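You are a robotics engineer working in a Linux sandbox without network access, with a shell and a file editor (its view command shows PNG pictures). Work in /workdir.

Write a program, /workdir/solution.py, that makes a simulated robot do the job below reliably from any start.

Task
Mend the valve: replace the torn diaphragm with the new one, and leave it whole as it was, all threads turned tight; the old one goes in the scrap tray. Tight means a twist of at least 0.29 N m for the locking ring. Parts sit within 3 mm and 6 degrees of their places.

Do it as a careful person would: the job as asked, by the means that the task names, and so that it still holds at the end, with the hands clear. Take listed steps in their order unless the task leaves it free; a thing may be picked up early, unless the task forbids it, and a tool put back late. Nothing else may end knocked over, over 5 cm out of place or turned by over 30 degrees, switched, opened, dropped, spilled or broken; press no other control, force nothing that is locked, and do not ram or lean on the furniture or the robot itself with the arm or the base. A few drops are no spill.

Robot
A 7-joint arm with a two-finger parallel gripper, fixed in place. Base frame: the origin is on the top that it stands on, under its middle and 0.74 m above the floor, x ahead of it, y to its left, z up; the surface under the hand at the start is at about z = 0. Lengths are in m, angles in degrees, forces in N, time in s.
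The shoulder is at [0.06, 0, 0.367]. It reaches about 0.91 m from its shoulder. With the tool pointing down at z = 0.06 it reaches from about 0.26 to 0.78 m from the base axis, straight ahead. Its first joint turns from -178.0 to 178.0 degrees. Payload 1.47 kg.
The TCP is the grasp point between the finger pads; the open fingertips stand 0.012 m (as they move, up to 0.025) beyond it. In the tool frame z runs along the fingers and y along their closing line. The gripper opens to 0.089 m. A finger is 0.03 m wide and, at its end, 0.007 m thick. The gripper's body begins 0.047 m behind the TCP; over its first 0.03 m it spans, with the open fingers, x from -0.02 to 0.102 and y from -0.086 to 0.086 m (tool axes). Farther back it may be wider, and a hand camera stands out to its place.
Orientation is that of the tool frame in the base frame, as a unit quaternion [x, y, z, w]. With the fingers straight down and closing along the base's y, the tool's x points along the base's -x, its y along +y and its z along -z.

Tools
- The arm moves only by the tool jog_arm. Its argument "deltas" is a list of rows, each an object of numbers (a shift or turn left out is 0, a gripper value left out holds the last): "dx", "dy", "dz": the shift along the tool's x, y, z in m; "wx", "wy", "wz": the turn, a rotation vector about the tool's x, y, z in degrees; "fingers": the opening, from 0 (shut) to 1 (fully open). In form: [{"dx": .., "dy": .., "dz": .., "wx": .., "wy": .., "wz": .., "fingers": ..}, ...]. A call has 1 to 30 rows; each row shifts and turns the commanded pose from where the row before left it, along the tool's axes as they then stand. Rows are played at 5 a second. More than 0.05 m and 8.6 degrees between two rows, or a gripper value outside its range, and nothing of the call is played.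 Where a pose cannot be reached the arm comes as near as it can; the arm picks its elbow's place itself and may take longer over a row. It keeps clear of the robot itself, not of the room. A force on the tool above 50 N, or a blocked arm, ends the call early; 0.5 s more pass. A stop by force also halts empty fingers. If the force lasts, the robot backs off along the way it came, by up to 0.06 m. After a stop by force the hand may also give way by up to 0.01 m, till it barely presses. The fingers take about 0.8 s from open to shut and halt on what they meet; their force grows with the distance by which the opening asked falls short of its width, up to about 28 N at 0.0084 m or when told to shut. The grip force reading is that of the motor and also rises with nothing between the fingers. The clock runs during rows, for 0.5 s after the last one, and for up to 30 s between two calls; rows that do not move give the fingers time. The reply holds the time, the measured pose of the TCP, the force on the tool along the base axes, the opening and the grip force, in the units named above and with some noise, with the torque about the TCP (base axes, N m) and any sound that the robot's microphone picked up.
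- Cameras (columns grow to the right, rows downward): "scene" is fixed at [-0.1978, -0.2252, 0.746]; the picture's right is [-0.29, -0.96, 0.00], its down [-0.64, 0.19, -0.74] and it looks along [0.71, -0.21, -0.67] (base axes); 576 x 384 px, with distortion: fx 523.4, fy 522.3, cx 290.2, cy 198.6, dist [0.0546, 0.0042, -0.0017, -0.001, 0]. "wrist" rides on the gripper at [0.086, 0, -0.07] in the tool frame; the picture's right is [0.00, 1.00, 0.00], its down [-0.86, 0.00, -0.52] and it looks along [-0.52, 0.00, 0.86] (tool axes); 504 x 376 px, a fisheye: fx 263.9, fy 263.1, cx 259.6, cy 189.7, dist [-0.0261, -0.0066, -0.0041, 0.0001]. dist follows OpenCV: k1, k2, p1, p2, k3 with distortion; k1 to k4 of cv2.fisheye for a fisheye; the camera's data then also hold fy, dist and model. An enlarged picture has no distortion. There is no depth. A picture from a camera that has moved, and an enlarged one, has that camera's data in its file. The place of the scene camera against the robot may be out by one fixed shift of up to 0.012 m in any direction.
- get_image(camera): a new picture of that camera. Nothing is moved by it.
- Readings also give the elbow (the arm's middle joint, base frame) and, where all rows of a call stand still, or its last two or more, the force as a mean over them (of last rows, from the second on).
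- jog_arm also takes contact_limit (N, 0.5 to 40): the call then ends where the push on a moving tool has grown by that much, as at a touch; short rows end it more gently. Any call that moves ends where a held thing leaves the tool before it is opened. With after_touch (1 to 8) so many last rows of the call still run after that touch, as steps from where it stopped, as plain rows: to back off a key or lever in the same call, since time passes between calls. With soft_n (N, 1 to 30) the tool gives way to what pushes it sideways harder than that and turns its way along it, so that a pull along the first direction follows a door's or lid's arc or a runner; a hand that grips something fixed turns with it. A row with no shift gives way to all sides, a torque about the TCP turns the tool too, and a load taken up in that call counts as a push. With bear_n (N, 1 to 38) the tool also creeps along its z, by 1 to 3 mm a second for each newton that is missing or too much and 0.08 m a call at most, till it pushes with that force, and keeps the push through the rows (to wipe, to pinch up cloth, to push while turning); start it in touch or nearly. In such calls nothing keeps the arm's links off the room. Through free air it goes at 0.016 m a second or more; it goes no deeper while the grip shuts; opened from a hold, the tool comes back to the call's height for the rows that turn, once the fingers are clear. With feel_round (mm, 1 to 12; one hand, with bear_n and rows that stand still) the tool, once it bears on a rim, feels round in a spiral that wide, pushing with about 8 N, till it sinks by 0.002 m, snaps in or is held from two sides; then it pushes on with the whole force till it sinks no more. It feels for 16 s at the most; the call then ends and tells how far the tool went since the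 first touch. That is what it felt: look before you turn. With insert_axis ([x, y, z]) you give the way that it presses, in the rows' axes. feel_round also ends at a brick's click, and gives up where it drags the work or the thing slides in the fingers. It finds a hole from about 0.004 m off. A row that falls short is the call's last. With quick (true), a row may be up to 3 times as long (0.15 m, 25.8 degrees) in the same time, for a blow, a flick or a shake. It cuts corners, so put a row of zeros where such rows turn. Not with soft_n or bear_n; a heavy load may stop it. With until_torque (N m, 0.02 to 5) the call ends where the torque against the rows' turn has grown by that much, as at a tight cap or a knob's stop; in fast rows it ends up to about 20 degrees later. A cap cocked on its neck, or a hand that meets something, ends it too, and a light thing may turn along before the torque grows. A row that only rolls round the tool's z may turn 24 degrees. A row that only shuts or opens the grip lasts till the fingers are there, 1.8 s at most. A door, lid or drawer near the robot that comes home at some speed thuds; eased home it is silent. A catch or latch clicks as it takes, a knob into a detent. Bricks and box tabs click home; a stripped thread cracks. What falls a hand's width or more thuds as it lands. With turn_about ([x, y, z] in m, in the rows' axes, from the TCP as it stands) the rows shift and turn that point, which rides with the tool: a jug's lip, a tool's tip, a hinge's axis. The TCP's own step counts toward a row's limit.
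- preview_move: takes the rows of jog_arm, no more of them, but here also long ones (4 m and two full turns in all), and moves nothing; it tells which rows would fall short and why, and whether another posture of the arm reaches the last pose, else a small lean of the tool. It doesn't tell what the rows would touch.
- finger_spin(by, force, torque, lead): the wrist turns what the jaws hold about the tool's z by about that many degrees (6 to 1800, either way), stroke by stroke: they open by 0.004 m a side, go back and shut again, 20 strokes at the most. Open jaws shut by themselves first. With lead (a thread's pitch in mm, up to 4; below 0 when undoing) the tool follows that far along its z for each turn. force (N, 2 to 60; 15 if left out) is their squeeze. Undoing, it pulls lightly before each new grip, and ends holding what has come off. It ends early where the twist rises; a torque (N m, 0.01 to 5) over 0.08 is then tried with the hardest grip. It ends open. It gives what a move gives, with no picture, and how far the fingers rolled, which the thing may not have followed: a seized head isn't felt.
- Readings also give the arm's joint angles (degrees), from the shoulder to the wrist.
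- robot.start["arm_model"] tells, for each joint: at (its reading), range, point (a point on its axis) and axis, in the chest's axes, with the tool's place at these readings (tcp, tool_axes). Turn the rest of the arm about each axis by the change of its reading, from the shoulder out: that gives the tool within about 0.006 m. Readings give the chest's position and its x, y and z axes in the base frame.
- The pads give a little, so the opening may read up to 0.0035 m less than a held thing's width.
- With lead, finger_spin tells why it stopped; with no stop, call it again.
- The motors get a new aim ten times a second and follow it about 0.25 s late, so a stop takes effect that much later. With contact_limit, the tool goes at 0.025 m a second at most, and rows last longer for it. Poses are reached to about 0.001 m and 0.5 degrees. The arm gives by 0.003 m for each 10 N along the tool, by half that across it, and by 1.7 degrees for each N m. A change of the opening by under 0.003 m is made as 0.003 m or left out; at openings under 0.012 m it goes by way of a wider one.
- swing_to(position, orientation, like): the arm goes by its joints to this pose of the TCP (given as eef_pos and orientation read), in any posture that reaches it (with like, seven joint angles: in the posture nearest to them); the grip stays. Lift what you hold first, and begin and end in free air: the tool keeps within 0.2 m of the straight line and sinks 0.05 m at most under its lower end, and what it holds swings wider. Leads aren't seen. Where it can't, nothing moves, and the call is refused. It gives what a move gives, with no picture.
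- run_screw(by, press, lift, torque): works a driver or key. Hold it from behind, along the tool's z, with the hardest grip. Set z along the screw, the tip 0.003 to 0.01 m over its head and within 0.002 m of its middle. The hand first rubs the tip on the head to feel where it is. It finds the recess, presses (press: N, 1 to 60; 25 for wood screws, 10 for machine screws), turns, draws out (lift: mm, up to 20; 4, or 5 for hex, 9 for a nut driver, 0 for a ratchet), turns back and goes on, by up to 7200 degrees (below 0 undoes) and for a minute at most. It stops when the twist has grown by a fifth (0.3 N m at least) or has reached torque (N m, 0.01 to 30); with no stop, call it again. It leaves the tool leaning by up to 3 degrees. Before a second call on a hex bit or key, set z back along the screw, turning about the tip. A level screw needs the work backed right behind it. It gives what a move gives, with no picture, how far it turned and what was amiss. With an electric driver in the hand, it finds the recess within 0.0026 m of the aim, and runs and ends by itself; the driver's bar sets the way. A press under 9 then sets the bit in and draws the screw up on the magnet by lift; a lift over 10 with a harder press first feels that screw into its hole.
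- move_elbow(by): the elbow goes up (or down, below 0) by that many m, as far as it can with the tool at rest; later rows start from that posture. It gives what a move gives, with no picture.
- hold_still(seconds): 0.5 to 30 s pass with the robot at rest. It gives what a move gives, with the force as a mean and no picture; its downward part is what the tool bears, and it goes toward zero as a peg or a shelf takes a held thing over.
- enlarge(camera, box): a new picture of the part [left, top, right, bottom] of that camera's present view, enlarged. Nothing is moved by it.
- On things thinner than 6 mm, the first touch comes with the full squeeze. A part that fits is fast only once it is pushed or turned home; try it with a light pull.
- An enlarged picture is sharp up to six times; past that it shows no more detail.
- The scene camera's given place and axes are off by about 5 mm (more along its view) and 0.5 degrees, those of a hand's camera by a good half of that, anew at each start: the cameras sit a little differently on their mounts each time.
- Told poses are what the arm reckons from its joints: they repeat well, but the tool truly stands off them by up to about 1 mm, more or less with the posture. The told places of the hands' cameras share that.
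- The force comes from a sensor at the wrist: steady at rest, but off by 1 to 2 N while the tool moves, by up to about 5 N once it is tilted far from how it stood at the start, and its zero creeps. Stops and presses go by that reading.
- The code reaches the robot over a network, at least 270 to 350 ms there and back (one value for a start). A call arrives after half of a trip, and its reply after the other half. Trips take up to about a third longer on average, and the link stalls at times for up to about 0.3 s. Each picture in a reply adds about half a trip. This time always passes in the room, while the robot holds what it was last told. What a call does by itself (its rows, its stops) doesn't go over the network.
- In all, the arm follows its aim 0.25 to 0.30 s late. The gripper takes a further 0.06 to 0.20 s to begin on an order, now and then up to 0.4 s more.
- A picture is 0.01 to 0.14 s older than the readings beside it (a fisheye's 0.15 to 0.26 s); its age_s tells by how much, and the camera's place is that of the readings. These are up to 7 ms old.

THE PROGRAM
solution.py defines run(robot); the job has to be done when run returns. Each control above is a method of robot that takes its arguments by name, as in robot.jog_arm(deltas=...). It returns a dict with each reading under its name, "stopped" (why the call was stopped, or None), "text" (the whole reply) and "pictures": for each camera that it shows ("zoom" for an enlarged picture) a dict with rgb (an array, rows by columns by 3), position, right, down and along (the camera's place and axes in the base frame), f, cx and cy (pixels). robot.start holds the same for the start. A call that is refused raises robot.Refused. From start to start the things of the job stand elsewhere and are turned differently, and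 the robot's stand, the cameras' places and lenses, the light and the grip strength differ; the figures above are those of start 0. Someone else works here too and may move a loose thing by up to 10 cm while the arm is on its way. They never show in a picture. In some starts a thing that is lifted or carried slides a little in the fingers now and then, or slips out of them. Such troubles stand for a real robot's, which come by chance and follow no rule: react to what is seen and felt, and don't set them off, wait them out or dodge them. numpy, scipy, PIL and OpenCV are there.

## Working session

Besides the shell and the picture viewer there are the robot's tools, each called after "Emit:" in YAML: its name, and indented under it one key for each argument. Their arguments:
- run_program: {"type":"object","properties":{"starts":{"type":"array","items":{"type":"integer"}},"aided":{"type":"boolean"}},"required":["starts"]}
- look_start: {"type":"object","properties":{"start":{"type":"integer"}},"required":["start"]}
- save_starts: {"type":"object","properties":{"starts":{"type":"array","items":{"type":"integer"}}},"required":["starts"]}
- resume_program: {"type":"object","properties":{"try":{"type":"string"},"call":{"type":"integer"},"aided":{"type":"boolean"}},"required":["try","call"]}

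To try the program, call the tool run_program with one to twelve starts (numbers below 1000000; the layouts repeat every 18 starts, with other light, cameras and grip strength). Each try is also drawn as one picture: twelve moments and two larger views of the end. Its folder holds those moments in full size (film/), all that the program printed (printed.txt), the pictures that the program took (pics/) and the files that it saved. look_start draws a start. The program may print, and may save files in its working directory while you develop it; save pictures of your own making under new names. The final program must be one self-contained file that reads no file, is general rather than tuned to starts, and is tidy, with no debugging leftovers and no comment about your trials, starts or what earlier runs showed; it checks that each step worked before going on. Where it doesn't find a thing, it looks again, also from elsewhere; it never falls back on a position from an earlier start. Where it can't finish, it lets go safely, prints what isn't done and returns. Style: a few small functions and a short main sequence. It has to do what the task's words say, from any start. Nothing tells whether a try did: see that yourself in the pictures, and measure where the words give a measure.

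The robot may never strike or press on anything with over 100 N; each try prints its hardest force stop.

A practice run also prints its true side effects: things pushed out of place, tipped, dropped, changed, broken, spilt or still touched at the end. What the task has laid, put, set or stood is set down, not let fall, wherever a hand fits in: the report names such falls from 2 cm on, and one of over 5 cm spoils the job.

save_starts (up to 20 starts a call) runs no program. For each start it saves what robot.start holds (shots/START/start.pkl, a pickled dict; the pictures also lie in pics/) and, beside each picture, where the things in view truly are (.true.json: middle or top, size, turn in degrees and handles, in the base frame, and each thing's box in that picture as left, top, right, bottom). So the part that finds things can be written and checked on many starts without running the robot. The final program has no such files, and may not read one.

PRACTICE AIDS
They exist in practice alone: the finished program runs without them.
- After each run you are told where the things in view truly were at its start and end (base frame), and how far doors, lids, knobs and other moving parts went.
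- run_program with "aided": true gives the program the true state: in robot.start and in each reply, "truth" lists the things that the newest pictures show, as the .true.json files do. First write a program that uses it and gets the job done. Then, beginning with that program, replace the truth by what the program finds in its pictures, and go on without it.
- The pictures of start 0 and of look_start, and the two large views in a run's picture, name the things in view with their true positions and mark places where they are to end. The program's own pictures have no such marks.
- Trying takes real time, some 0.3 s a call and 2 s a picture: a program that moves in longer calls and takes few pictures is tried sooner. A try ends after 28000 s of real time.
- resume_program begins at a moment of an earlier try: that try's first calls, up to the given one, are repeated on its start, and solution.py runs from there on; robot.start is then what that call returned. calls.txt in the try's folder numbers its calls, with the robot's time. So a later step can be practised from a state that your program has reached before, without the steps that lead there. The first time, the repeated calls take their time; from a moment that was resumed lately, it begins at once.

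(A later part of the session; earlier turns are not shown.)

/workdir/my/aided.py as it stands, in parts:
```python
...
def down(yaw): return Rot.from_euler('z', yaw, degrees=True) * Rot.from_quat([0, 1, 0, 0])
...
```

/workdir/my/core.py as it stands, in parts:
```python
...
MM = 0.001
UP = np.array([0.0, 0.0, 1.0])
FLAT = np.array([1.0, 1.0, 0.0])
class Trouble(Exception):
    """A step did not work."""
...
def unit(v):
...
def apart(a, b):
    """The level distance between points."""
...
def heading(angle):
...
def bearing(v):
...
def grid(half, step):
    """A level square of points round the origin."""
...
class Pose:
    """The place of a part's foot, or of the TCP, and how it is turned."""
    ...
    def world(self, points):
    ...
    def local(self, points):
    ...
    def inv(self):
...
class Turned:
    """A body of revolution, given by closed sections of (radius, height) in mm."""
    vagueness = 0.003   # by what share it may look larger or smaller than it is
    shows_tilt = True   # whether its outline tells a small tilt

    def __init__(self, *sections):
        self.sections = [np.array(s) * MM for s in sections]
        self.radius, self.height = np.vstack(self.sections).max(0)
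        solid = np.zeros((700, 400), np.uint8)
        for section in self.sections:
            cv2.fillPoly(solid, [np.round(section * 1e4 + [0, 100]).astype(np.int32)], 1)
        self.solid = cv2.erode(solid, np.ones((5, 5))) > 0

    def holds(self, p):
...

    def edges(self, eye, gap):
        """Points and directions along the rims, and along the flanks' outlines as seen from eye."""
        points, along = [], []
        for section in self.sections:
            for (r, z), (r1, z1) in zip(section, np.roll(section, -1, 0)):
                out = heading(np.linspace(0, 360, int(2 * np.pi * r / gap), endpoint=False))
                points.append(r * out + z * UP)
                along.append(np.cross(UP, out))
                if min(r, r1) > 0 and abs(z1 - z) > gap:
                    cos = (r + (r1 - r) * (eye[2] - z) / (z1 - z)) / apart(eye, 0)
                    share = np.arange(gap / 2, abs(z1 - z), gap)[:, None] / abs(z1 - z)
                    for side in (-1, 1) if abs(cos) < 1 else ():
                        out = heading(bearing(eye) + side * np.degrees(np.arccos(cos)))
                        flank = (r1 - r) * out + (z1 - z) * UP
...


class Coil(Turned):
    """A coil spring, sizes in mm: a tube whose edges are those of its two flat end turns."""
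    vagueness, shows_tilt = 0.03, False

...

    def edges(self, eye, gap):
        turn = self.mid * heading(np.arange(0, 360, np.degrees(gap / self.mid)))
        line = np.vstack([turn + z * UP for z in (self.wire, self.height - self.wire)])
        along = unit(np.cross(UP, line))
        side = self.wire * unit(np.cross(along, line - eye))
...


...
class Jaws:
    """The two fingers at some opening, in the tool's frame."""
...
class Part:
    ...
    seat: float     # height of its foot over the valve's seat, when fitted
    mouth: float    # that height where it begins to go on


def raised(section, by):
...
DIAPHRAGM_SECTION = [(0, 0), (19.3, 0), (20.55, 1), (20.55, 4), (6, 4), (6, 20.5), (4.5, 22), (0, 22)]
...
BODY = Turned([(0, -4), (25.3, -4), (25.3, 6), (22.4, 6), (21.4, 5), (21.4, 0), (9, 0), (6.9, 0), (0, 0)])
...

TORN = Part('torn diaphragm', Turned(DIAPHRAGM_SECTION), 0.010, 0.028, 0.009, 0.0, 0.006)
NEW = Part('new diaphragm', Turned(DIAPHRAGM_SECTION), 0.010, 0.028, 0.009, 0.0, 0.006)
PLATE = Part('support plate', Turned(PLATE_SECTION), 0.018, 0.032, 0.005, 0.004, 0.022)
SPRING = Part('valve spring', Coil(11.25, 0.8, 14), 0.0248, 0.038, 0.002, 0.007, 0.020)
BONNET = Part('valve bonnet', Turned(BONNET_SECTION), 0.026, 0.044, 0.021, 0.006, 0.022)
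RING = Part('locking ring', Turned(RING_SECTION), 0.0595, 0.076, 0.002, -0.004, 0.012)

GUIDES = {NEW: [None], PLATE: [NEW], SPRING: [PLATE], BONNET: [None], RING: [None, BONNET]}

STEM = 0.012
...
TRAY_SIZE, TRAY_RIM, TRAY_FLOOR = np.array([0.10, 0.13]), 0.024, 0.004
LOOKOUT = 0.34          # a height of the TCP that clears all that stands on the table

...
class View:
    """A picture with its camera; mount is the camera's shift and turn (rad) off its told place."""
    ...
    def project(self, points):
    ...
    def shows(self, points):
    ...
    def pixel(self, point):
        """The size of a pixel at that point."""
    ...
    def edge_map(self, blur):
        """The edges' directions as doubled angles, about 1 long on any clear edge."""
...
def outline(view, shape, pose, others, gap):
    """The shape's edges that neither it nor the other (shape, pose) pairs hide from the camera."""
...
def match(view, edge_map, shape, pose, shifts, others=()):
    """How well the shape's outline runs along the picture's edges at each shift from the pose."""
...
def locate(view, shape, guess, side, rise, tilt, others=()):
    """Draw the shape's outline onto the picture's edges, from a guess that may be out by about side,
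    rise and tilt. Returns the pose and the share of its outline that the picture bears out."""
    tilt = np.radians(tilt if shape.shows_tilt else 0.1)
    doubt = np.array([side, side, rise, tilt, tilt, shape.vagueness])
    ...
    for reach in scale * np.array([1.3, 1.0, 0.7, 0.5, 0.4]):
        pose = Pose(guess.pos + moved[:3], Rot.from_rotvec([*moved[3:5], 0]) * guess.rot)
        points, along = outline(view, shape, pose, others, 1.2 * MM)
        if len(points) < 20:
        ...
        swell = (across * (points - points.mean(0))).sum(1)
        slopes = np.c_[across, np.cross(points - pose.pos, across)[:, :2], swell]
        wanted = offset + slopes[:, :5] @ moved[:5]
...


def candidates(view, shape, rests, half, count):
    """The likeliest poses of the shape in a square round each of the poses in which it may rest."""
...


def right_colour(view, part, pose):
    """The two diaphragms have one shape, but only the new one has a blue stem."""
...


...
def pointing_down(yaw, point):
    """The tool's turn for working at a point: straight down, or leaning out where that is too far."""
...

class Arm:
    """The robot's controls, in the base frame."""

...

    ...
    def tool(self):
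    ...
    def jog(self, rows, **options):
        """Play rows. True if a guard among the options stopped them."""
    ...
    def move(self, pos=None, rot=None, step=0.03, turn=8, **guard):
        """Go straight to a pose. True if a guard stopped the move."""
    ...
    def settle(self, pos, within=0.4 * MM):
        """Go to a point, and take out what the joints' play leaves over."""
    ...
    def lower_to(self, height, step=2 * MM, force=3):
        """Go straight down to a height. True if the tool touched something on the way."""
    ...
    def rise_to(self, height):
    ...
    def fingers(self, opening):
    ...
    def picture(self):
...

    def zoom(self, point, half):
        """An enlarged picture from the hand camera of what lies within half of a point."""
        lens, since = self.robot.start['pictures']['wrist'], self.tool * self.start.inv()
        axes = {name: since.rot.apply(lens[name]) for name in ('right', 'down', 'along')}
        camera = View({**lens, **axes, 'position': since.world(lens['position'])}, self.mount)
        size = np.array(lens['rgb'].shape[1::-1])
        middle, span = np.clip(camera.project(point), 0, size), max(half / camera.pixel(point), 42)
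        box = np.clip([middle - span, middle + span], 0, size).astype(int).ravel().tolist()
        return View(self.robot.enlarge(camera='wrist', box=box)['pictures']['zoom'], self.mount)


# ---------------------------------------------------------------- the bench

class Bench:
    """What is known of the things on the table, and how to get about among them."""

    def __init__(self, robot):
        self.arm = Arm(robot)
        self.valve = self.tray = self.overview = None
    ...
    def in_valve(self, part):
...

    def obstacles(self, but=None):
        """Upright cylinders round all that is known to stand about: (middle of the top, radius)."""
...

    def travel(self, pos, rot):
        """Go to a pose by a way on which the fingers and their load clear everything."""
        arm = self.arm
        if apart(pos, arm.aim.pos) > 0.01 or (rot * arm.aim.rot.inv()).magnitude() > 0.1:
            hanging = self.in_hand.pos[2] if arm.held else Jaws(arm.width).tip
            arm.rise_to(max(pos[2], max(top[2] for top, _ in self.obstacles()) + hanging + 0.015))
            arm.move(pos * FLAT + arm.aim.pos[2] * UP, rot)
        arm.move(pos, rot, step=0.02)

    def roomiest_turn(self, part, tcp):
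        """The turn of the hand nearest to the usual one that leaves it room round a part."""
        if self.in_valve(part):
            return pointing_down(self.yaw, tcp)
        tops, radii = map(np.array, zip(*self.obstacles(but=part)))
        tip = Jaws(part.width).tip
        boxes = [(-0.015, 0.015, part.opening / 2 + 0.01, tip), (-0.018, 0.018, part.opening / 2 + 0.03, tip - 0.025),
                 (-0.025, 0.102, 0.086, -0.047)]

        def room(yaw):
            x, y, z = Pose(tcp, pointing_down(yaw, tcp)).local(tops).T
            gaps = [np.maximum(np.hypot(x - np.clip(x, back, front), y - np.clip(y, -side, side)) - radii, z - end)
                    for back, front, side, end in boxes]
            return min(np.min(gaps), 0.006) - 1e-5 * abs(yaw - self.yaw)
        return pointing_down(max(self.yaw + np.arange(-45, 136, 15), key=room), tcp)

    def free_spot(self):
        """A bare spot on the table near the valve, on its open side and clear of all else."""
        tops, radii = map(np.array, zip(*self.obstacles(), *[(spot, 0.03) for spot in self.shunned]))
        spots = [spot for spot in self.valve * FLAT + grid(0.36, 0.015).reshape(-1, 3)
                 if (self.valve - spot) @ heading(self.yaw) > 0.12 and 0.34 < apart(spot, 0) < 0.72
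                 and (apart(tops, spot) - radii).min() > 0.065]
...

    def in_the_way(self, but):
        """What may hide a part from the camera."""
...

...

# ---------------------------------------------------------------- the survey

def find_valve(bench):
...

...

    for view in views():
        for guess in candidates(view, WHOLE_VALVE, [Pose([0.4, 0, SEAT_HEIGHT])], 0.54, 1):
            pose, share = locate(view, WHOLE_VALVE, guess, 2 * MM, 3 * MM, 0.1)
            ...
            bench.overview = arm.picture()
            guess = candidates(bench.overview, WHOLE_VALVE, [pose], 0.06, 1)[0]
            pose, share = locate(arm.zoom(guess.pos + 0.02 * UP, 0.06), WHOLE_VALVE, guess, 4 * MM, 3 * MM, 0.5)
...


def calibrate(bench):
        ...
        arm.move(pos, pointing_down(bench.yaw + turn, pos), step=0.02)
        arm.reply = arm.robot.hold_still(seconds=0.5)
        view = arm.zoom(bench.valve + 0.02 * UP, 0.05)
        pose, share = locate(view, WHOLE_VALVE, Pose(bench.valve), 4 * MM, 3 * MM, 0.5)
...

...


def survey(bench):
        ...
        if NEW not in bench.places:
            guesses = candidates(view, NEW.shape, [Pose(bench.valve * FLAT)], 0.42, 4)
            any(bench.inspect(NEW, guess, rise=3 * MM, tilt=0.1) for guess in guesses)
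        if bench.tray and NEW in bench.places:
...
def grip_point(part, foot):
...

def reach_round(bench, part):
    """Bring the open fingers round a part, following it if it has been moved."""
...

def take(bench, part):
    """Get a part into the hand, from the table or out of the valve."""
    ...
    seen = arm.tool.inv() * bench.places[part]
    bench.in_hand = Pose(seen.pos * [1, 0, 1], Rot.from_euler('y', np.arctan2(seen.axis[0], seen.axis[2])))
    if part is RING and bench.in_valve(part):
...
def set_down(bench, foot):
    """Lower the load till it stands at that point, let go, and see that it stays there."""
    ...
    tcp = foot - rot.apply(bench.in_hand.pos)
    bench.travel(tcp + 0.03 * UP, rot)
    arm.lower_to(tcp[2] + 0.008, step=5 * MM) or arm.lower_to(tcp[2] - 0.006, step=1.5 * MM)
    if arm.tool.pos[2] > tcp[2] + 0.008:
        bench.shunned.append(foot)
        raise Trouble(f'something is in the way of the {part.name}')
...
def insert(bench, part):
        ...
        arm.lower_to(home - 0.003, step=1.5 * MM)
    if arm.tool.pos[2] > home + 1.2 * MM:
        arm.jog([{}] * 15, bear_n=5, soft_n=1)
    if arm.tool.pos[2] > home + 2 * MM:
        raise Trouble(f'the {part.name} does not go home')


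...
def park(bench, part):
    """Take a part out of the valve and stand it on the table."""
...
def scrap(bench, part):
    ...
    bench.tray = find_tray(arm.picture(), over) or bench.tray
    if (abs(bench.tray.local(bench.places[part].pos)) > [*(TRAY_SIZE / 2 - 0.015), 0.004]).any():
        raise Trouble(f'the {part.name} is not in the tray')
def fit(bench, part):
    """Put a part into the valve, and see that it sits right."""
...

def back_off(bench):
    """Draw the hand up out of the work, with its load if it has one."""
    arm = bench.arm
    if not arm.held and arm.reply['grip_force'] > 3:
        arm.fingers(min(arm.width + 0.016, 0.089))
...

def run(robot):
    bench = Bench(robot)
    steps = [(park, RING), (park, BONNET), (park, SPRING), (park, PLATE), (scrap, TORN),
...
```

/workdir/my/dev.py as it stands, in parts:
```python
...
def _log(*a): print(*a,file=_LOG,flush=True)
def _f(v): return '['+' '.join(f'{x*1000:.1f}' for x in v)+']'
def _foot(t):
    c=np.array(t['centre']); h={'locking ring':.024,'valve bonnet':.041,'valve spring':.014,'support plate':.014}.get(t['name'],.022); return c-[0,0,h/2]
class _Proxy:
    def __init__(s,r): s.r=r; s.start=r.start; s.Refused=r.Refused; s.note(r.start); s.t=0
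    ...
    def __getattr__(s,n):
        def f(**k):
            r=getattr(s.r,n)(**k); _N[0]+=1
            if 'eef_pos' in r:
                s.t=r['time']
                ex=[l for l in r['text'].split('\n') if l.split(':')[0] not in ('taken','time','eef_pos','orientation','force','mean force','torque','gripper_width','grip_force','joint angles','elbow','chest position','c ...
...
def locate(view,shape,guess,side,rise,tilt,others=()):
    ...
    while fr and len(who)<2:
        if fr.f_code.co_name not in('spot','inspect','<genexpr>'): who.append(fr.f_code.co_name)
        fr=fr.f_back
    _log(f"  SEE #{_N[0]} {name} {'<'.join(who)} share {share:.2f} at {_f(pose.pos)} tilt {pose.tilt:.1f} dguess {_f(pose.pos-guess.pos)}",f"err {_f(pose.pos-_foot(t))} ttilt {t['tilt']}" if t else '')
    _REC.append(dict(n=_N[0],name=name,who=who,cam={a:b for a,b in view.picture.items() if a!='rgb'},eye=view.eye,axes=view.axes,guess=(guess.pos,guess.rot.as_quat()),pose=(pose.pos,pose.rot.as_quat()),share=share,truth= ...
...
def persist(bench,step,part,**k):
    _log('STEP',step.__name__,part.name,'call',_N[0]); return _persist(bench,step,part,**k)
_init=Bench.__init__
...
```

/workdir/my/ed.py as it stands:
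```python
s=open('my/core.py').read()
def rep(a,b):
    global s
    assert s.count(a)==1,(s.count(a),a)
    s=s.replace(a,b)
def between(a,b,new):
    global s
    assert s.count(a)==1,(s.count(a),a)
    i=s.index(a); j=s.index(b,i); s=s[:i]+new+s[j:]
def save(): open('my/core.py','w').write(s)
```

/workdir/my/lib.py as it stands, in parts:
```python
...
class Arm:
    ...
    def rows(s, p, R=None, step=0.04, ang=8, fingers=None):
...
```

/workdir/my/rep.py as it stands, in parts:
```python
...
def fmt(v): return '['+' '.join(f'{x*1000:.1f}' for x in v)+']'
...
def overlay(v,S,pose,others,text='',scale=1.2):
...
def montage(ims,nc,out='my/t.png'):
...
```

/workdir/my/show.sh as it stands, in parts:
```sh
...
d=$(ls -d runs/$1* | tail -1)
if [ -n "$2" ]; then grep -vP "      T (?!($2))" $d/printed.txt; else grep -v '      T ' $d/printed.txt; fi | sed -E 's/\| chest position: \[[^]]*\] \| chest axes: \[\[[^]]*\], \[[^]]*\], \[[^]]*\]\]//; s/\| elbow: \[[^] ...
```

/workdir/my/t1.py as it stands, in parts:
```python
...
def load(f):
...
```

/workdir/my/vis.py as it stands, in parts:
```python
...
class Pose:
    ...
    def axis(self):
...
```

```bash
cd /workdir && python3 - <<'E'
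exec(open('my/ed.py').read())
# ---- shapes
rep("""    shows_tilt = True   # whether its outline tells a small tilt
""","""    shows_tilt = True   # whether its outline tells a small tilt
    proof = 0.55        # the share of its outline that a picture must bear out
""")
rep("""        self.radius, self.height = np.vstack(self.sections).max(0)
""","""        r, z = self.corners = np.vstack(self.sections).T
        self.radius, self.height, self.waist = r.max(), z.max(), z[r == r.max()].mean()
""")
rep("""    def edges(self, eye, gap):
        \"\"\"Points and directions along the rims""","""    def resting(self, spot, tilt, towards):
        \"\"\"Its pose on the table with its axis tilted towards a bearing.\"\"\"
        (r, z), rot = self.corners, Rot.from_rotvec(tilt * heading(towards + 90), degrees=True)
        lowest = np.min(z * np.cos(np.radians(tilt)) - r * np.sin(np.radians(tilt)))
        return Pose(spot - lowest * UP, rot)

    def edges(self, eye, gap):
        \"\"\"Points and directions along the rims""")
rep("vagueness, shows_tilt = 0.03, False","vagueness, shows_tilt, proof = 0.03, False, 0.45")
rep("""    mouth: float    # that height where it begins to go on
""","""    mouth: float    # that height where it begins to go on
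    toppled: tuple  # the tilts at which it may lie after a fall
""")
rep("'torn diaphragm', Turned(DIAPHRAGM_SECTION), 0.010, 0.028, 0.009, 0.0, 0.006)","'torn diaphragm', Turned(DIAPHRAGM_SECTION), 0.010, 0.028, 0.009, 0.0, 0.006, (131,))")
rep("'new diaphragm', Turned(DIAPHRAGM_SECTION), 0.010, 0.028, 0.009, 0.0, 0.006)","'new diaphragm', Turned(DIAPHRAGM_SECTION), 0.010, 0.028, 0.009, 0.0, 0.006, (131,))")
rep("0.005, 0.004, 0.022)","0.005, 0.004, 0.022, (133, 180))")
rep("0.002, 0.007, 0.020)","0.002, 0.007, 0.020, (90,))")
rep("0.021, 0.006, 0.022)","0.021, 0.006, 0.022, (110,))")
rep("0.002, -0.004, 0.012)","0.002, -0.004, 0.012, (90, 180))")
rep("""GUIDES = {NEW: [None], PLATE: [NEW], SPRING: [PLATE], BONNET: [None], RING: [None, BONNET]}
""","""# What each part has to be centred on as it goes in; None is the valve's body.
GUIDES = {NEW: [None], PLATE: [NEW], SPRING: [NEW, PLATE], BONNET: [None], RING: [None, BONNET]}
""")
# ---- locate: turn about the guess's own axes
between("    tilt = np.radians(tilt if shape.shows_tilt","        points, along = outline(view, shape, pose, others, 1.2",'''    tilt = np.radians(tilt if shape.shows_tilt or guess.tilt > TOPPLED else 0.1)
    doubt = np.array([side, side, rise, tilt, tilt, shape.vagueness])
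    scale = max(MM, 3 * view.pixel(guess.pos))
    levels = np.arange(-int(rise / scale), int(rise / scale) + 1)[:, None] * 2 * scale * UP
    shifts = (grid(2 * side, scale / 2).reshape(-1, 1, 3) + levels).reshape(-1, 3)
    scores = match(view, view.edge_map(0.3 * scale / view.pixel(guess.pos)), shape, guess, shifts, others)
    moved = np.r_[shifts[np.argmax(scores - 0.004 * ((shifts / doubt[:3]) ** 2).sum(1))], 0, 0, 0]
    for reach in scale * np.array([1.3, 1.0, 0.7, 0.5, 0.4]):
        pose = Pose(guess.pos + moved[:3], guess.rot * Rot.from_rotvec([*moved[3:5], 0]))
''')
rep("np.c_[across, np.cross(points - pose.pos, across)[:, :2], swell]","np.c_[across, guess.rot.inv().apply(np.cross(points - pose.pos, across))[:, :2], swell]")
rep("    pose = Pose(guess.pos + moved[:3], Rot.from_rotvec([*moved[3:5], 0]) * guess.rot)\n    return","    pose = Pose(guess.pos + moved[:3], guess.rot * Rot.from_rotvec([*moved[3:5], 0]))\n    return")
rep("""LOOKOUT = 0.34 ""","""TOPPLED = 20            # the tilt from which a part has to be stood up before it can be taken
LOOKOUT = 0.34 """)
# ---- arm
between("    def zoom(self, point, half):","# ---------------------------------------------------------------- the bench",'''    def zoom(self, point, half):
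        """An enlarged picture of what lies within half of a point, taken with the hand camera at rest."""
        lens = self.robot.start['pictures']['wrist']
        size = np.array(lens['rgb'].shape[1::-1])
        for _ in range(3):
            self.reply = self.robot.hold_still(seconds=0.5)
            since = self.tool * self.start.inv()
            axes = {name: since.rot.apply(lens[name]) for name in ('right', 'down', 'along')}
            camera = View({**lens, **axes, 'position': since.world(lens['position'])}, self.mount)
            middle, span = np.clip(camera.project(point), 0, size), max(half / camera.pixel(point), 42)
            box = np.clip([middle - span, middle + span], 0, size).astype(int).ravel().tolist()
            view = View(self.robot.enlarge(camera='wrist', box=box)['pictures']['zoom'], self.mount)
            if np.linalg.norm(view.eye - camera.eye) < 0.5 * MM:
                break
        return view


''')
rep("""        arm.reply = arm.robot.hold_still(seconds=0.5)
        view = arm.zoom(bench.valve""","""        view = arm.zoom(bench.valve""")
# ---- bench
between("    def travel(self, pos, rot):","    def free_spot(self):",'''    def travel(self, pos, rot):
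        """Go to a pose, over all that is known to stand about. True if the hand met something on the way down."""
        arm = self.arm
        arm.rise_to(pos[2])
        if apart(pos, arm.aim.pos) > 0.01 or (rot * arm.aim.rot.inv()).magnitude() > 0.1:
            hanging = self.in_hand.pos[2] if arm.held else Jaws(arm.width).tip
            arm.rise_to(max(top[2] for top, _ in self.obstacles()) + hanging + 0.015)
        arm.move(pos * FLAT + arm.aim.pos[2] * UP, rot)
        return arm.move(pos, step=0.01, contact_limit=5)

    def room(self, part, hand, opening):
        """How far the open hand at a pose stays clear of all but the part; 6 mm count as plenty."""
        tops, radii = map(np.array, zip(*self.obstacles(but=part)))
        x, y, z = hand.local(tops).T
        tip = Jaws(opening).tip
        boxes = [(-0.015, 0.015, opening / 2 + 0.01, tip + 0.003), (-0.018, 0.018, opening / 2 + 0.03, tip - 0.025),
                 (-0.025, 0.102, 0.086, -0.047)]
        gaps = [np.maximum(np.hypot(x - np.clip(x, back, front), y - np.clip(y, -side, side)) - radii, z - end)
                for back, front, side, end in boxes]
        return min(np.min(gaps), 0.006)

    def roomiest_turn(self, part, tcp):
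        """The turn of the hand nearest to the usual one that leaves it room round a part."""
        turns = [0] if self.in_valve(part) else sorted(range(-45, 136, 15), key=abs)
        return max((pointing_down(self.yaw + turn, tcp) for turn in turns),
                   key=lambda rot: round(self.room(part, Pose(tcp, rot), part.opening), 3))

''')
between("    def in_the_way(self, but):","# ---------------------------------------------------------------- the survey",'''    def in_the_way(self, part, pose):
        """What may hide a part at a pose from the camera."""
        things = [(BODY, Pose(self.valve))] + [(other.shape, place) for other, place in self.places.items() if other is not part]
        return [(Jaws(self.arm.width), self.arm.tool)] + [thing for thing in things if apart(thing[1].pos, pose.pos) < 0.08]

    def inspect(self, part, guess, side=3 * MM, rise=0.5 * MM, tilt=2):
        """Take a close picture of a part near a guess, and note where it is. None if it isn't there."""
        view = self.arm.zoom(guess.world(part.shape.height / 2 * UP), part.shape.radius + 0.016)
        pose, share = locate(view, part.shape, guess, side, rise, tilt, self.in_the_way(part, guess))
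        if share > part.shape.proof and right_colour(view, part, pose):
            self.places[part] = pose
            return pose

    def look_from_above(self, point):
        """Take the hand high up, as nearly over a point as it safely goes."""
        pos = point * FLAT - max((point - self.valve) @ heading(self.yaw) - 0.1, 0) * heading(self.yaw)
        pos = unit(pos) * np.clip(apart(pos, 0), 0.33, 0.68) + LOOKOUT * UP
        self.arm.rise_to(LOOKOUT)
        self.arm.move(pos, pointing_down(self.yaw, pos))

    def lookouts(self, around):
        """Look down on one patch of the table after another, round a point."""
        for shift in [0 * UP, *(0.24 * heading(self.yaw + np.array([180.0, 120, -120, 60, -60, 0])))]:
            self.look_from_above(around + shift)
            yield (around + shift) * FLAT

    def guesses(self, part, middle):
        """Where a picture of a patch suggests a part: in the valve, under another part, standing or toppled."""
        view, shape = self.arm.zoom(middle, 0.18), part.shape
        guesses = [Pose(self.valve + part.seat * UP)]
        guesses += [Pose(pose.pos * FLAT) for other, pose in self.places.items() if other.seat > part.seat]
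        guesses += candidates(view, shape, [Pose(middle)], 0.15, 3)
        guesses += candidates(view, shape, [shape.resting(middle, tilt, towards) for tilt in part.toppled
                                            for towards in np.arange(0.0, 360, 20 if tilt < 180 else 360)], 0.15, 6)
        fits = [locate(view, shape, guess, 3 * MM, MM, 8 if guess.tilt else 1, self.in_the_way(part, guess))
                for guess in guesses if view.shows(guess.pos)]
        return [pose for pose, share in sorted(fits, key=lambda fit: -fit[1])[:3] if share > 0.7 * shape.proof]

    def search(self, part, around):
        """Find a part that isn't where it was expected. It has to show in the same spot from two places."""
        self.arm.lost_at = around
        for middle in self.lookouts(around):
            self.places.pop(part, None)
            for guess in self.guesses(part, middle):
                first = self.inspect(part, guess, rise=2 * MM, tilt=5)
                if first:
                    self.look_from_above(first.pos - 0.08 * unit(FLAT * (self.arm.tool.pos - first.pos)))
                    second = self.inspect(part, first, rise=2 * MM, tilt=5)
                    if second and apart(first.pos, second.pos) < 4 * MM:
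                        return
        self.places.pop(part, None)
        raise Trouble(f'the {part.name} cannot be found')


''')
# ---- handling
between("def reach_round(bench, part):","def take(bench, part):",'''def stand_up(bench, part):
    """Take a toppled part across its widest rim, and tip it back towards its foot on a free spot."""
    arm, pose = bench.arm, bench.places.pop(part)
    width, middle = 2 * part.shape.radius, pose.world(part.shape.waist * UP)
    opening, back = width + 0.02, np.clip(pose.tilt - 85, 0, 25)
    grips = []
    for turn in (180, 0):
        rot = pointing_down(bearing(pose.axis) + turn, middle) * pitch(-back)
        tcp = middle - rot.apply([0, 0, Jaws(width).tip - 0.008])
        tips = tcp + rot.apply([0.015, 0, Jaws(width).tip])
        grips.append(Pose(tcp + max(0.002 - tips[2], 0) * UP, rot))
    grip = max(grips, key=lambda hand: bench.room(part, hand, opening))
    arm.fingers(opening)
    bench.travel(grip.pos * FLAT + 0.18 * UP, pointing_down(bearing(middle) + 180, middle))
    if bench.travel(grip.pos, grip.rot):
        raise Trouble(f'the fingers cannot get round the toppled {part.name}')
    arm.fingers(0)
    if abs(arm.width - width) > 0.008:
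        raise Trouble(f'the fingers missed the toppled {part.name}')
    spot = arm.lost_at = bench.free_spot(nearest=0.45)
    outwards = pointing_down(bearing(spot) + 180, spot)
    arm.rise_to(0.16)
    bench.travel(spot + 0.12 * UP, outwards)
    arm.move(rot=outwards * pitch(min(pose.tilt - back, 55)))
    arm.lower_to(0.015, step=4 * MM, force=4)
    arm.fingers(opening)
    arm.rise_to(0.16)
    arm.move(rot=outwards)


def uncover(bench, part):
    """Find a part if it is lost, stand it up if it is toppled, and take off what has stuck to it."""
    for _ in range(4):
        if part not in bench.places:
            bench.search(part, bench.arm.lost_at)
        place = bench.places[part]
        on_top = [other for other, pose in bench.places.items()
                  if other.seat > part.seat and apart(pose.pos, place.pos) < 0.01 and not bench.in_valve(part)]
        if place.tilt > TOPPLED:
            stand_up(bench, part)
        elif on_top:
            bench.places[on_top[0]] = Pose(place.pos + (on_top[0].seat - part.seat) * UP)
            park(bench, on_top[0])
        else:
            return place
    raise Trouble(f'the {part.name} cannot be got at')


def reach_round(bench, part):
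    """Bring the open fingers round a part, following it if it has been moved."""
    arm = bench.arm
    for _ in range(5):
        expected = uncover(bench, part)
        tcp = grip_point(part, expected.pos)
        clear = (part.shape.height - part.tips + 0.012 + 0.025 * (part is RING and bench.in_valve(part))) * UP
        if abs(arm.width - part.opening) > 0.003:
            arm.fingers(part.opening)
        blocked = bench.travel(tcp + clear, bench.roomiest_turn(part, tcp))
        pose = None if blocked else bench.inspect(part, expected, side=5 * MM)
        if pose is None:
            bench.search(part, expected.pos)
            continue
        tcp = grip_point(part, pose.pos + (bench.valve - pose.pos) * FLAT / 2 * bench.in_valve(part))
        arm.settle(tcp + clear)
        touched = arm.lower_to(tcp[2], step=4 * MM)
        if not touched and bench.inspect(part, pose) and apart(bench.places[part].pos, pose.pos) < 1.5 * MM:
            arm.settle(tcp)
            return
        arm.rise_to(tcp[2] + clear[2])
    raise Trouble(f'the fingers cannot get round the {part.name}')


''')
rep('''class Arm:
''','''def pitch(angle):
    """A turn of the hand about its closing line, which raises the camera."""
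    return Rot.from_euler('y', angle, degrees=True)


class Arm:
''')
rep("    def free_spot(self):","    def free_spot(self, nearest=0.34):")
rep("0.34 < apart(spot, 0) < 0.72","nearest < apart(spot, 0) < 0.72")
rep("""    bench.travel(tcp + 0.03 * UP, rot)
    arm.lower_to(tcp[2] + 0.008, step=5 * MM) or arm.lower_to(tcp[2] - 0.006, step=1.5 * MM)
""","""    if not bench.travel(tcp + 0.008 * UP, rot):
        arm.lower_to(tcp[2] - 0.006, step=1.5 * MM)
""")
rep("""    if arm.tool.pos[2] > tcp[2] + 0.008:
        bench.shunned""","""    if arm.tool.pos[2] > tcp[2] + 0.006:
        bench.shunned""")
rep("""    if arm.tool.pos[2] > home + 1.2 * MM:
        arm.jog([{}] * 15, bear_n=5, soft_n=1)
""","""    if arm.tool.pos[2] > home + 1.2 * MM:
        arm.jog([{}] * 15, bear_n=5, soft_n=1)
    if arm.tool.pos[2] > home + 2 * MM:
        arm.jog([{}] * 15, bear_n=5, feel_round=3)
""")
rep("Rot.from_euler('y', np.arctan2(seen.axis[0], seen.axis[2])))","pitch(np.degrees(np.arctan2(seen.axis[0], seen.axis[2]))))")
between("def run(robot):","    bench = Bench(robot)",'''def leave(bench):
    """Put down what the hand holds, and take it clear."""
    back_off(bench)
    if bench.arm.held:
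        set_down(bench, bench.free_spot())
    bench.arm.rise_to(0.22)


def run(robot):
''')
i=s.index("        back_off(bench)\n        if bench.arm.held:\n            set_down(bench, bench.free_spot())\n    bench.arm.rise_to(0.22)")
s=s[:i]+'''    try:
        leave(bench)
    except (Trouble, robot.Refused) as trouble:
        print(f'The hand may not be clear, as {trouble}.')
'''
save()
E
python3 - <<'E'
s=open('/workdir/my/dev.py').read()
s=s.replace("""        def f(**k):
            r=getattr(s.r,n)(**k); _N[0]+=1
""","""        def f(**k):
            if n=='jog_arm': k=_inject(k)
            r=getattr(s.r,n)(**k); _N[0]+=1
""")
s=s.replace("class _Proxy:","""DROP={}; AIM=0; STOP_AFTER=None; _RNG=[None]; _DONE=set()
def _inject(k):
    b=_B[0]; h=b.arm.held if b else None; rows=k['deltas']
    if not h or len(k)>1 or len(rows)<4 or np.hypot(rows[0].get('dx',0),rows[0].get('dy',0))<0.012: return k
    if _RNG[0] is None: _RNG[0]=np.random.default_rng(int(abs(b.valve[0])*1e7)+int(abs(b.arm.mount[0])*1e8))
    key=(h.name,_STEP[0])
    if key in _DONE: return k
    _DONE.add(key)
    if _RNG[0].random()>DROP.get(h.name.split()[-1],0): return k
    i=int(_RNG[0].integers(0,len(rows)-1)); rows=[dict(r) for r in rows[:i+2]]; rows[i]['fingers']=min(1,(h.width+0.012)/0.089); rows.append({'fingers':0})
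    _log('INJECT',h.name,'row',i,'of',len(k['deltas'])); return dict(deltas=rows)
_STEP=[None]
class _Proxy:""")
s=s.replace("    _log('STEP',step.__name__,part.name,'call',_N[0]); return","    _STEP[0]=step.__name__\n    if STOP_AFTER==(step.__name__,part.name): raise Trouble('dev stop')\n    _log('STEP',step.__name__,part.name,'call',_N[0]); return")
s=s.replace("if fr.f_code.co_name not in('spot','inspect','<genexpr>')","if fr.f_code.co_name not in('spot','inspect','<genexpr>','<listcomp>')")
s=s.replace("""err {_f(pose.pos-_foot(t))} ttilt""","""err {_f(pose.world(getattr(shape,'shape',shape).height/2*UP)-t['centre'])} ttilt""")
open('/workdir/my/dev.py','w').write(s)
E
cat > my/build.sh <<'E'
#!/bin/bash
# usage: my/build.sh 'extra python'
cd /workdir; cat my/core.py my/dev.py > solution.py; echo "$1" >> solution.py; python3 -c "import solution"; rm -f log.txt
E
chmod +x my/build.sh; my/build.sh ""; ls runs/019_start121/pics | grep png | tail -22 | tr '\n' ' '; grep MOUNT runs/019_start121/log.txt
```

```text
206_zoom.png 207_zoom.png 209_zoom.png 210_zoom.png 211_zoom.png 212_zoom.png 214_zoom.png 215_zoom.png 216_zoom.png 217_zoom.png 220_zoom.png 221_zoom.png 222_zoom.png 223_zoom.png 225_zoom.png 226_zoom.png 227_zoom.png 228_zoom.png 230_zoom.png 231_zoom.png 232_zoom.png 233_zoom.png MOUNT [-1.2 -1.1 0.7] [0.16 0.07 0.06] valve [304.2 -233.0 66.0] yaw 42.0
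```

```bash
cd /workdir && cat >> my/rep.py <<'E'
def file_view(f,mount=np.zeros(6)):
    c=json.load(open(f[:-4]+'.json')); c={k:(np.array(v) if k in('position','right','down','along') else v) for k,v in c.items()}; c['rgb']=cv2.imread(f)[...,::-1].copy(); return View(c,mount)
def mount_of(d):
    import re
    m=re.search(r'MOUNT \[(.*?)\] \[(.*?)\]',open(d+'/log.txt').read()); return np.r_[np.array(m[1].split(),float)*MM,np.radians(np.array(m[2].split(),float))]
E
cat > my/t9.py <<'E'
from rep import *
import time
d='runs/019_start121'; mt=mount_of(d); T=np.array([.488,-.526,0]); ims=[]
for f in sorted(glob.glob(d+'/pics/*zoom.png'))[-66:-44]:
    v=file_view(f,mt)
    if v.pixel(T)>0.4*MM and v.shows(T):
        t0=time.time(); S=SPRING.shape
        c=np.array(v.picture['rgb'].shape[1::-1])/2; ray=v.axes@[(c[0]-v.picture['cx'])/v.picture['f'],(c[1]-v.picture['cy'])/v.picture['f'],1]; mid=v.eye-ray*v.eye[2]/ray[2]
        G=candidates(v,S,[S.resting(mid,90,a) for a in np.arange(0.,360,20)],0.15,6)
        F=[locate(v,S,g,3*MM,MM,8) for g in G]
        print(f[-12:],round(v.pixel(T)*1e3,2),f'{time.time()-t0:.1f}s',[(fmt(p.world(.007*UP)),round(bearing(p.axis)),round(s,2)) for p,s in F])
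        p,s=max(F,key=lambda x:x[1]); ims.append(overlay(v,S,p,[],f'{s:.2f}',1.4))
montage(ims[:4],2)
E
python3 my/t9.py | sed 's/np.float64//g'
```

```text
156_zoom.png 0.93 1.6s [('[464.3 -344.6 11.9]', 135, np.float32(0.44)), ('[302.1 -414.2 11.1]', -29, np.float32(0.45)), ('[273.6 -407.1 12.3]', 23, np.float32(0.4)), ('[307.7 -409.4 11.6]', 166, np.float32(0.33)), ('[306.5 -406.9 12.1]', 157, np.float32(0.39)), ('[307.3 -406.1 11.0]', -20, np.float32(0.36))]
161_zoom.png 1.1 1.6s [('[134.4 -676.0 11.2]', 45, np.float32(0.39)), ('[137.8 -679.0 12.3]', -135, np.float32(0.39)), ('[137.6 -679.0 11.3]', 45, np.float32(0.37)), ('[177.6 -718.6 12.2]', -135, np.float32(0.34)), ('[194.9 -735.9 11.3]', 45, np.float32(0.25)), ('[166.3 -707.5 12.3]', -135, np.float32(0.38))]
172_zoom.png 0.99 1.6s [('[490.0 -525.0 11.7]', 39, np.float32(0.53)), ('[489.9 -525.6 11.4]', -136, np.float32(0.52)), ('[486.4 -504.1 12.1]', -48, np.float32(0.41)), ('[489.3 -501.6 11.5]', 132, np.float32(0.42)), ('[483.0 -488.6 11.5]', 130, np.float32(0.29)), ('[486.8 -527.2 11.8]', 57, np.float32(0.36))]
```

View /workdir/my/t.png

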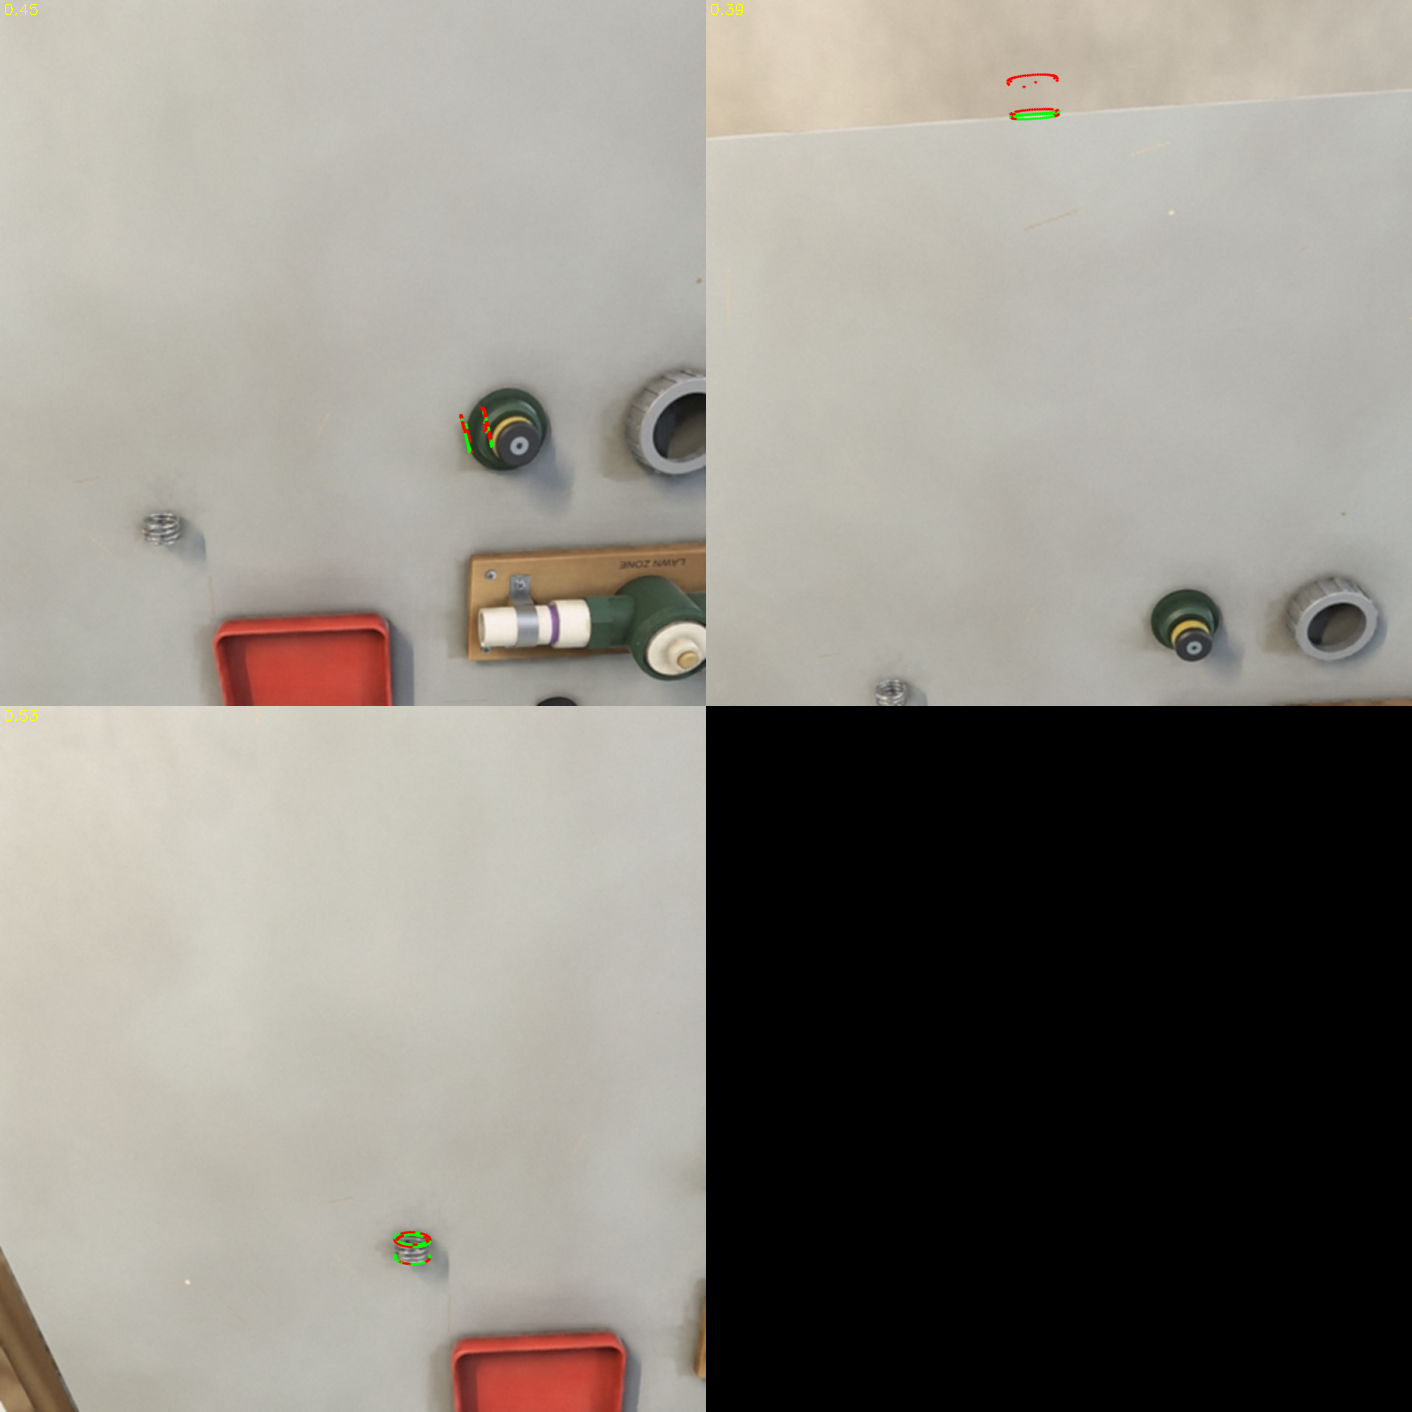

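```bash
cd /workdir && python3 - <<'E'
exec(open('my/ed.py').read())
rep('''"""A coil spring, sizes in mm: a tube whose edges are those of its two flat end turns."""''','''"""A coil spring, sizes in mm: a tube that shows its two flat end turns, and from the side all four."""''')
rep("""        line = np.vstack([turn + z * UP for z in (self.wire, self.height - self.wire)])
""","""        count = 2 if abs(eye[2]) > apart(eye, 0) else 4
        line = np.vstack([turn + z * UP for z in np.linspace(self.wire, self.height - self.wire, count)])
""")
between("def candidates(view, shape, rests, half, count):","def right_colour",'''def candidates(view, shape, rests, half):
    """Poses of the shape in a square round each of the poses in which it may rest, the likeliest first."""
    tile, found = 0.06, []
    shifts = grid(tile / 2, 2 * MM).reshape(-1, 3)
    edge_map = view.edge_map(max(MM / view.pixel(rests[0].pos), 0.3))
    for rest in rests:
        for middle in filter(view.shows, rest.pos + grid(half, tile).reshape(-1, 3)):
            scores = match(view, edge_map, shape, Pose(middle, rest.rot), shifts)
            found.append((scores.max(), Pose(middle + shifts[scores.argmax()], rest.rot)))
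    return [pose for _, pose in sorted(found, key=lambda entry: -entry[0])]


''')
rep("0.54, 1):","0.54)[:1]:")
rep("[pose], 0.06, 1)[0]","[pose], 0.06)[0]")
rep("0.42, 4)\n","0.42)[:4]\n")
between("    def guesses(self, part, middle):","    def search(self",'''    def guesses(self, part, middle):
        """Where a picture of a patch suggests a part: in the valve, under another part, standing or toppled."""
        view, shape = self.arm.zoom(middle, 0.2), part.shape
        tops, radii = map(np.array, zip(*self.obstacles()))
        toppled = [shape.resting(middle, tilt, towards) for tilt in part.toppled
                   for towards in np.arange(0.0, 360, 20 if tilt < 180 else 360)]
        guesses = [Pose(self.valve + part.seat * UP)]
        guesses += [Pose(pose.pos * FLAT) for other, pose in self.places.items() if other.seat > part.seat]
        for rests, count in ([Pose(middle)], 4), (toppled, 8):
            guesses += [guess for guess in candidates(view, shape, rests, 0.18)
                        if (apart(tops, guess.pos) > radii).all() or self.in_tray(guess)][:count]
        fits = [locate(view, shape, guess, 3 * MM, MM, 8 if guess.tilt else 1, self.in_the_way(part, guess))
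                for guess in guesses if view.shows(guess.pos)]
        return [pose for pose, share in sorted(fits, key=lambda fit: -fit[1])[:3] if share > 0.7 * shape.proof]

''')
rep('''    def obstacles(self, but=None):''','''    def in_tray(self, pose):
        return (abs(self.tray.local(pose.pos)[:2]) < TRAY_SIZE / 2 - 0.015).all()

    def obstacles(self, but=None):''')
rep("    if (abs(bench.tray.local(bench.places[part].pos)) > [*(TRAY_SIZE / 2 - 0.015), 0.004]).any():","    if not bench.in_tray(bench.places[part]) or bench.places[part].tilt > TOPPLED:")
save()
E
sed -i 's/,0.15,6)/,0.18)[:6]/' my/t9.py; python3 my/t9.py | sed 's/np.float32//g'; my/build.sh "DROP={'spring':1,'plate':1,'diaphragm':0.6,'bonnet':0.4,'ring':0.4}"
```

```text
156_zoom.png 0.93 4.2s [('[452.2 -334.0 12.2]', -34, (0.3)), ('[484.3 -318.2 11.8]', 137, (0.31)), ('[485.2 -317.3 11.7]', -43, (0.33)), ('[444.6 -344.8 11.9]', 136, (0.39)), ('[302.0 -413.8 11.1]', -31, (0.36)), ('[448.0 -338.6 11.2]', 146, (0.37))]
161_zoom.png 1.1 4.0s [('[274.1 -385.0 12.2]', 155, (0.51)), ('[272.8 -389.9 11.7]', -22, (0.38)), ('[309.7 -412.3 11.9]', -39, (0.28)), ('[302.3 -411.7 12.4]', 139, (0.35)), ('[313.6 -413.9 11.5]', -19, (0.29)), ('[297.3 -381.9 11.0]', 63, (0.37))]
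172_zoom.png 0.99 3.9s [('[547.5 -427.5 11.4]', -55, (0.34)), ('[567.6 -422.6 11.3]', 136, (0.32)), ('[566.2 -424.0 12.3]', -44, (0.32)), ('[549.6 -425.8 11.8]', 126, (0.31)), ('[504.8 -424.9 11.8]', -139, (0.22)), ('[568.6 -415.8 12.3]', -25, (0.13))]
```

Emit:
run_program:
  starts: [121,115,127,128]
  aided: true

```text
start 121: the program ran to its end; ended at 1187 s after 674 calls; force stops 0; side effects: none; picture: runs/022_start121/film.png
truly, at the start (base frame, m): new diaphragm middle [0.416, -0.19, 0.011], turned -90.0 degrees; valve bonnet middle [0.304, -0.233, 0.093], turned -45.0 degrees; locking ring middle [0.304, -0.233, 0.074], turned -45.0 degrees; valve scrap top [0.516, -0.375, 0.004], turned -45.0 degrees; leaflet middle [0.554, -0.095, 0.133], turned -39.0 degrees
truly, at the end (base frame, m): new diaphragm middle [0.276, -0.107, 0.011], turned -153.0 degrees; support plate middle [0.385, -0.513, 0.007], turned -34.0 degrees; valve spring middle [0.344, -0.447, 0.007], turned -30.0 degrees; valve bonnet middle [0.289, -0.398, 0.021], turned -45.0 degrees; locking ring middle [0.214, -0.324, 0.012], turned 110.0 degrees; torn diaphragm middle [0.513, -0.353, 0.015], turned -27.0 degrees; valve scrap top [0.516, -0.375, 0.004], turned -45.0 degrees; leaflet middle [0.554, -0.095, 0.133], turned -39.0 degrees; scrap tray middle [0.516, -0.375, 0.012], turned -45.0 degrees
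Trying again, as the valve spring slipped out of the fingers.
Trying again, as the support plate slipped out of the fingers.
Trying again, as something is in the way of the support plate.
Trying again, as the torn diaphragm slipped out of the fingers.
Trying again, as the fingers cannot get round the toppled torn diaphragm.
Trying again, as the arm was stopped: stopped in row 15: the held thing left the tool; the commanded pose is now the measured one.
Trying again, as the new diaphragm slipped out of the fingers.
Trying again, as the new diaphragm cannot be found.
Trying again, as the new diaphragm cannot be found.
Stopped, as the new diaphragm cannot be found. Not done: fit the new diaphragm, fit the support plate, fit the valve spring, fit the valve bonnet, fit the locking ring

start 115: the program ran to its end; ended at 690 s after 434 calls; force stops 0; side effects: none; picture: runs/022_start115/film.png
truly, at the start (base frame, m): new diaphragm middle [0.52, -0.428, 0.011], turned -96.0 degrees; valve bonnet middle [0.41, -0.198, 0.093], turned -45.0 degrees; locking ring middle [0.41, -0.198, 0.074], turned -45.0 degrees; valve scrap top [0.622, -0.34, 0.004], turned -45.0 degrees
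truly, at the end (base frame, m): new diaphragm middle [0.52, -0.428, 0.011], turned -96.0 degrees; support plate middle [0.41, -0.198, 0.077], turned -45.0 degrees; valve spring middle [0.289, -0.192, 0.012], turned 164.0 degrees; valve bonnet middle [0.38, -0.363, 0.021], turned -45.0 degrees; locking ring middle [0.32, -0.288, 0.012], turned 110.0 degrees; torn diaphragm middle [0.41, -0.198, 0.077], turned -45.0 degrees; valve scrap top [0.622, -0.34, 0.004], turned -45.0 degrees; leaflet middle [0.477, 0.023, 0.133], turned -35.0 degrees; scrap tray middle [0.622, -0.34, 0.012], turned -45.0 degrees
Trying again, as the valve spring slipped out of the fingers.
Trying again, as the valve spring cannot be found.
Trying again, as the valve spring cannot be found.
Stopped, as the valve spring cannot be found. Not done: park the valve spring, park the support plate, scrap the torn diaphragm, fit the new diaphragm, fit the support plate, fit the valve spring, fit the valve bonnet, fit the locking ring

start 127: the program ran to its end; ended at 723 s after 442 calls; force stops 0; side effects: none; picture: runs/022_start127/film.png
truly, at the start (base frame, m): new diaphragm middle [0.45, -0.329, 0.011], turned 84.0 degrees; valve bonnet middle [0.481, -0.198, 0.093], turned -45.0 degrees; locking ring middle [0.481, -0.198, 0.074], turned -45.0 degrees; valve scrap top [0.625, -0.417, 0.004], turned -50.0 degrees
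truly, at the end (base frame, m): new diaphragm middle [0.45, -0.33, 0.011], turned 84.0 degrees; support plate middle [0.481, -0.198, 0.077], turned -45.0 degrees; valve spring middle [0.466, -0.262, 0.012], turned -120.0 degrees; valve bonnet middle [0.316, -0.197, 0.021], turned 87.0 degrees; locking ring middle [0.378, -0.274, 0.012], turned 110.0 degrees; torn diaphragm middle [0.481, -0.198, 0.077], turned -45.0 degrees; valve scrap top [0.625, -0.417, 0.004], turned -50.0 degrees; leaflet middle [0.722, -0.112, 0.133], turned -36.0 degrees; scrap tray middle [0.625, -0.417, 0.012], turned -50.0 degrees
Trying again, as the valve bonnet slipped out of the fingers.
Trying again, as the valve spring slipped out of the fingers.
Trying again, as the valve spring cannot be found.
Trying again, as the valve spring cannot be found.
Stopped, as the valve spring cannot be found. Not done: park the valve spring, park the support plate, scrap the torn diaphragm, fit the new diaphragm, fit the support plate, fit the valve spring, fit the valve bonnet, fit the locking ring

start 128: the program ran to its end; ended at 598 s after 262 calls; force stops 1, the hardest at 50 N; side effects: none; picture: runs/022_start128/film.png
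truly, at the start (base frame, m): new diaphragm middle [0.271, -0.383, 0.011], turned 173.0 degrees; valve bonnet middle [0.375, -0.304, 0.093], turned -45.0 degrees; locking ring middle [0.375, -0.304, 0.074], turned -45.0 degrees; valve scrap top [0.556, -0.521, 0.004], turned 119.0 degrees; leaflet middle [0.482, -0.086, 0.133], turned -42.0 degrees
truly, at the end (base frame, m): new diaphragm middle [0.271, -0.383, 0.011], turned 173.0 degrees; valve bonnet middle [0.375, -0.304, 0.093], turned -45.0 degrees; locking ring middle [0.378, -0.458, 0.012], turned 109.0 degrees; valve scrap top [0.549, -0.529, 0.004], turned 120.0 degrees; scrap tray middle [0.549, -0.529, 0.012], turned 120.0 degrees; leaflet middle [0.482, -0.086, 0.133], turned -42.0 degrees
Trying again, as the locking ring slipped out of the fingers.
Trying again, as the locking ring cannot be found.
Trying again, as the fingers missed the toppled locking ring.
Stopped, as the arm was stopped: stopped in row 4: the force on the tool passed its limit at 50 N (the readings are from after the stop); the commanded pose is now the measured one. Not done: park the locking ring, park the valve bonnet, park the valve spring, park the support plate, scrap the torn diaphragm, fit the new diaphragm, fit the support plate, fit the valve spring, fit the valve bonnet, fit the locking ring
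```

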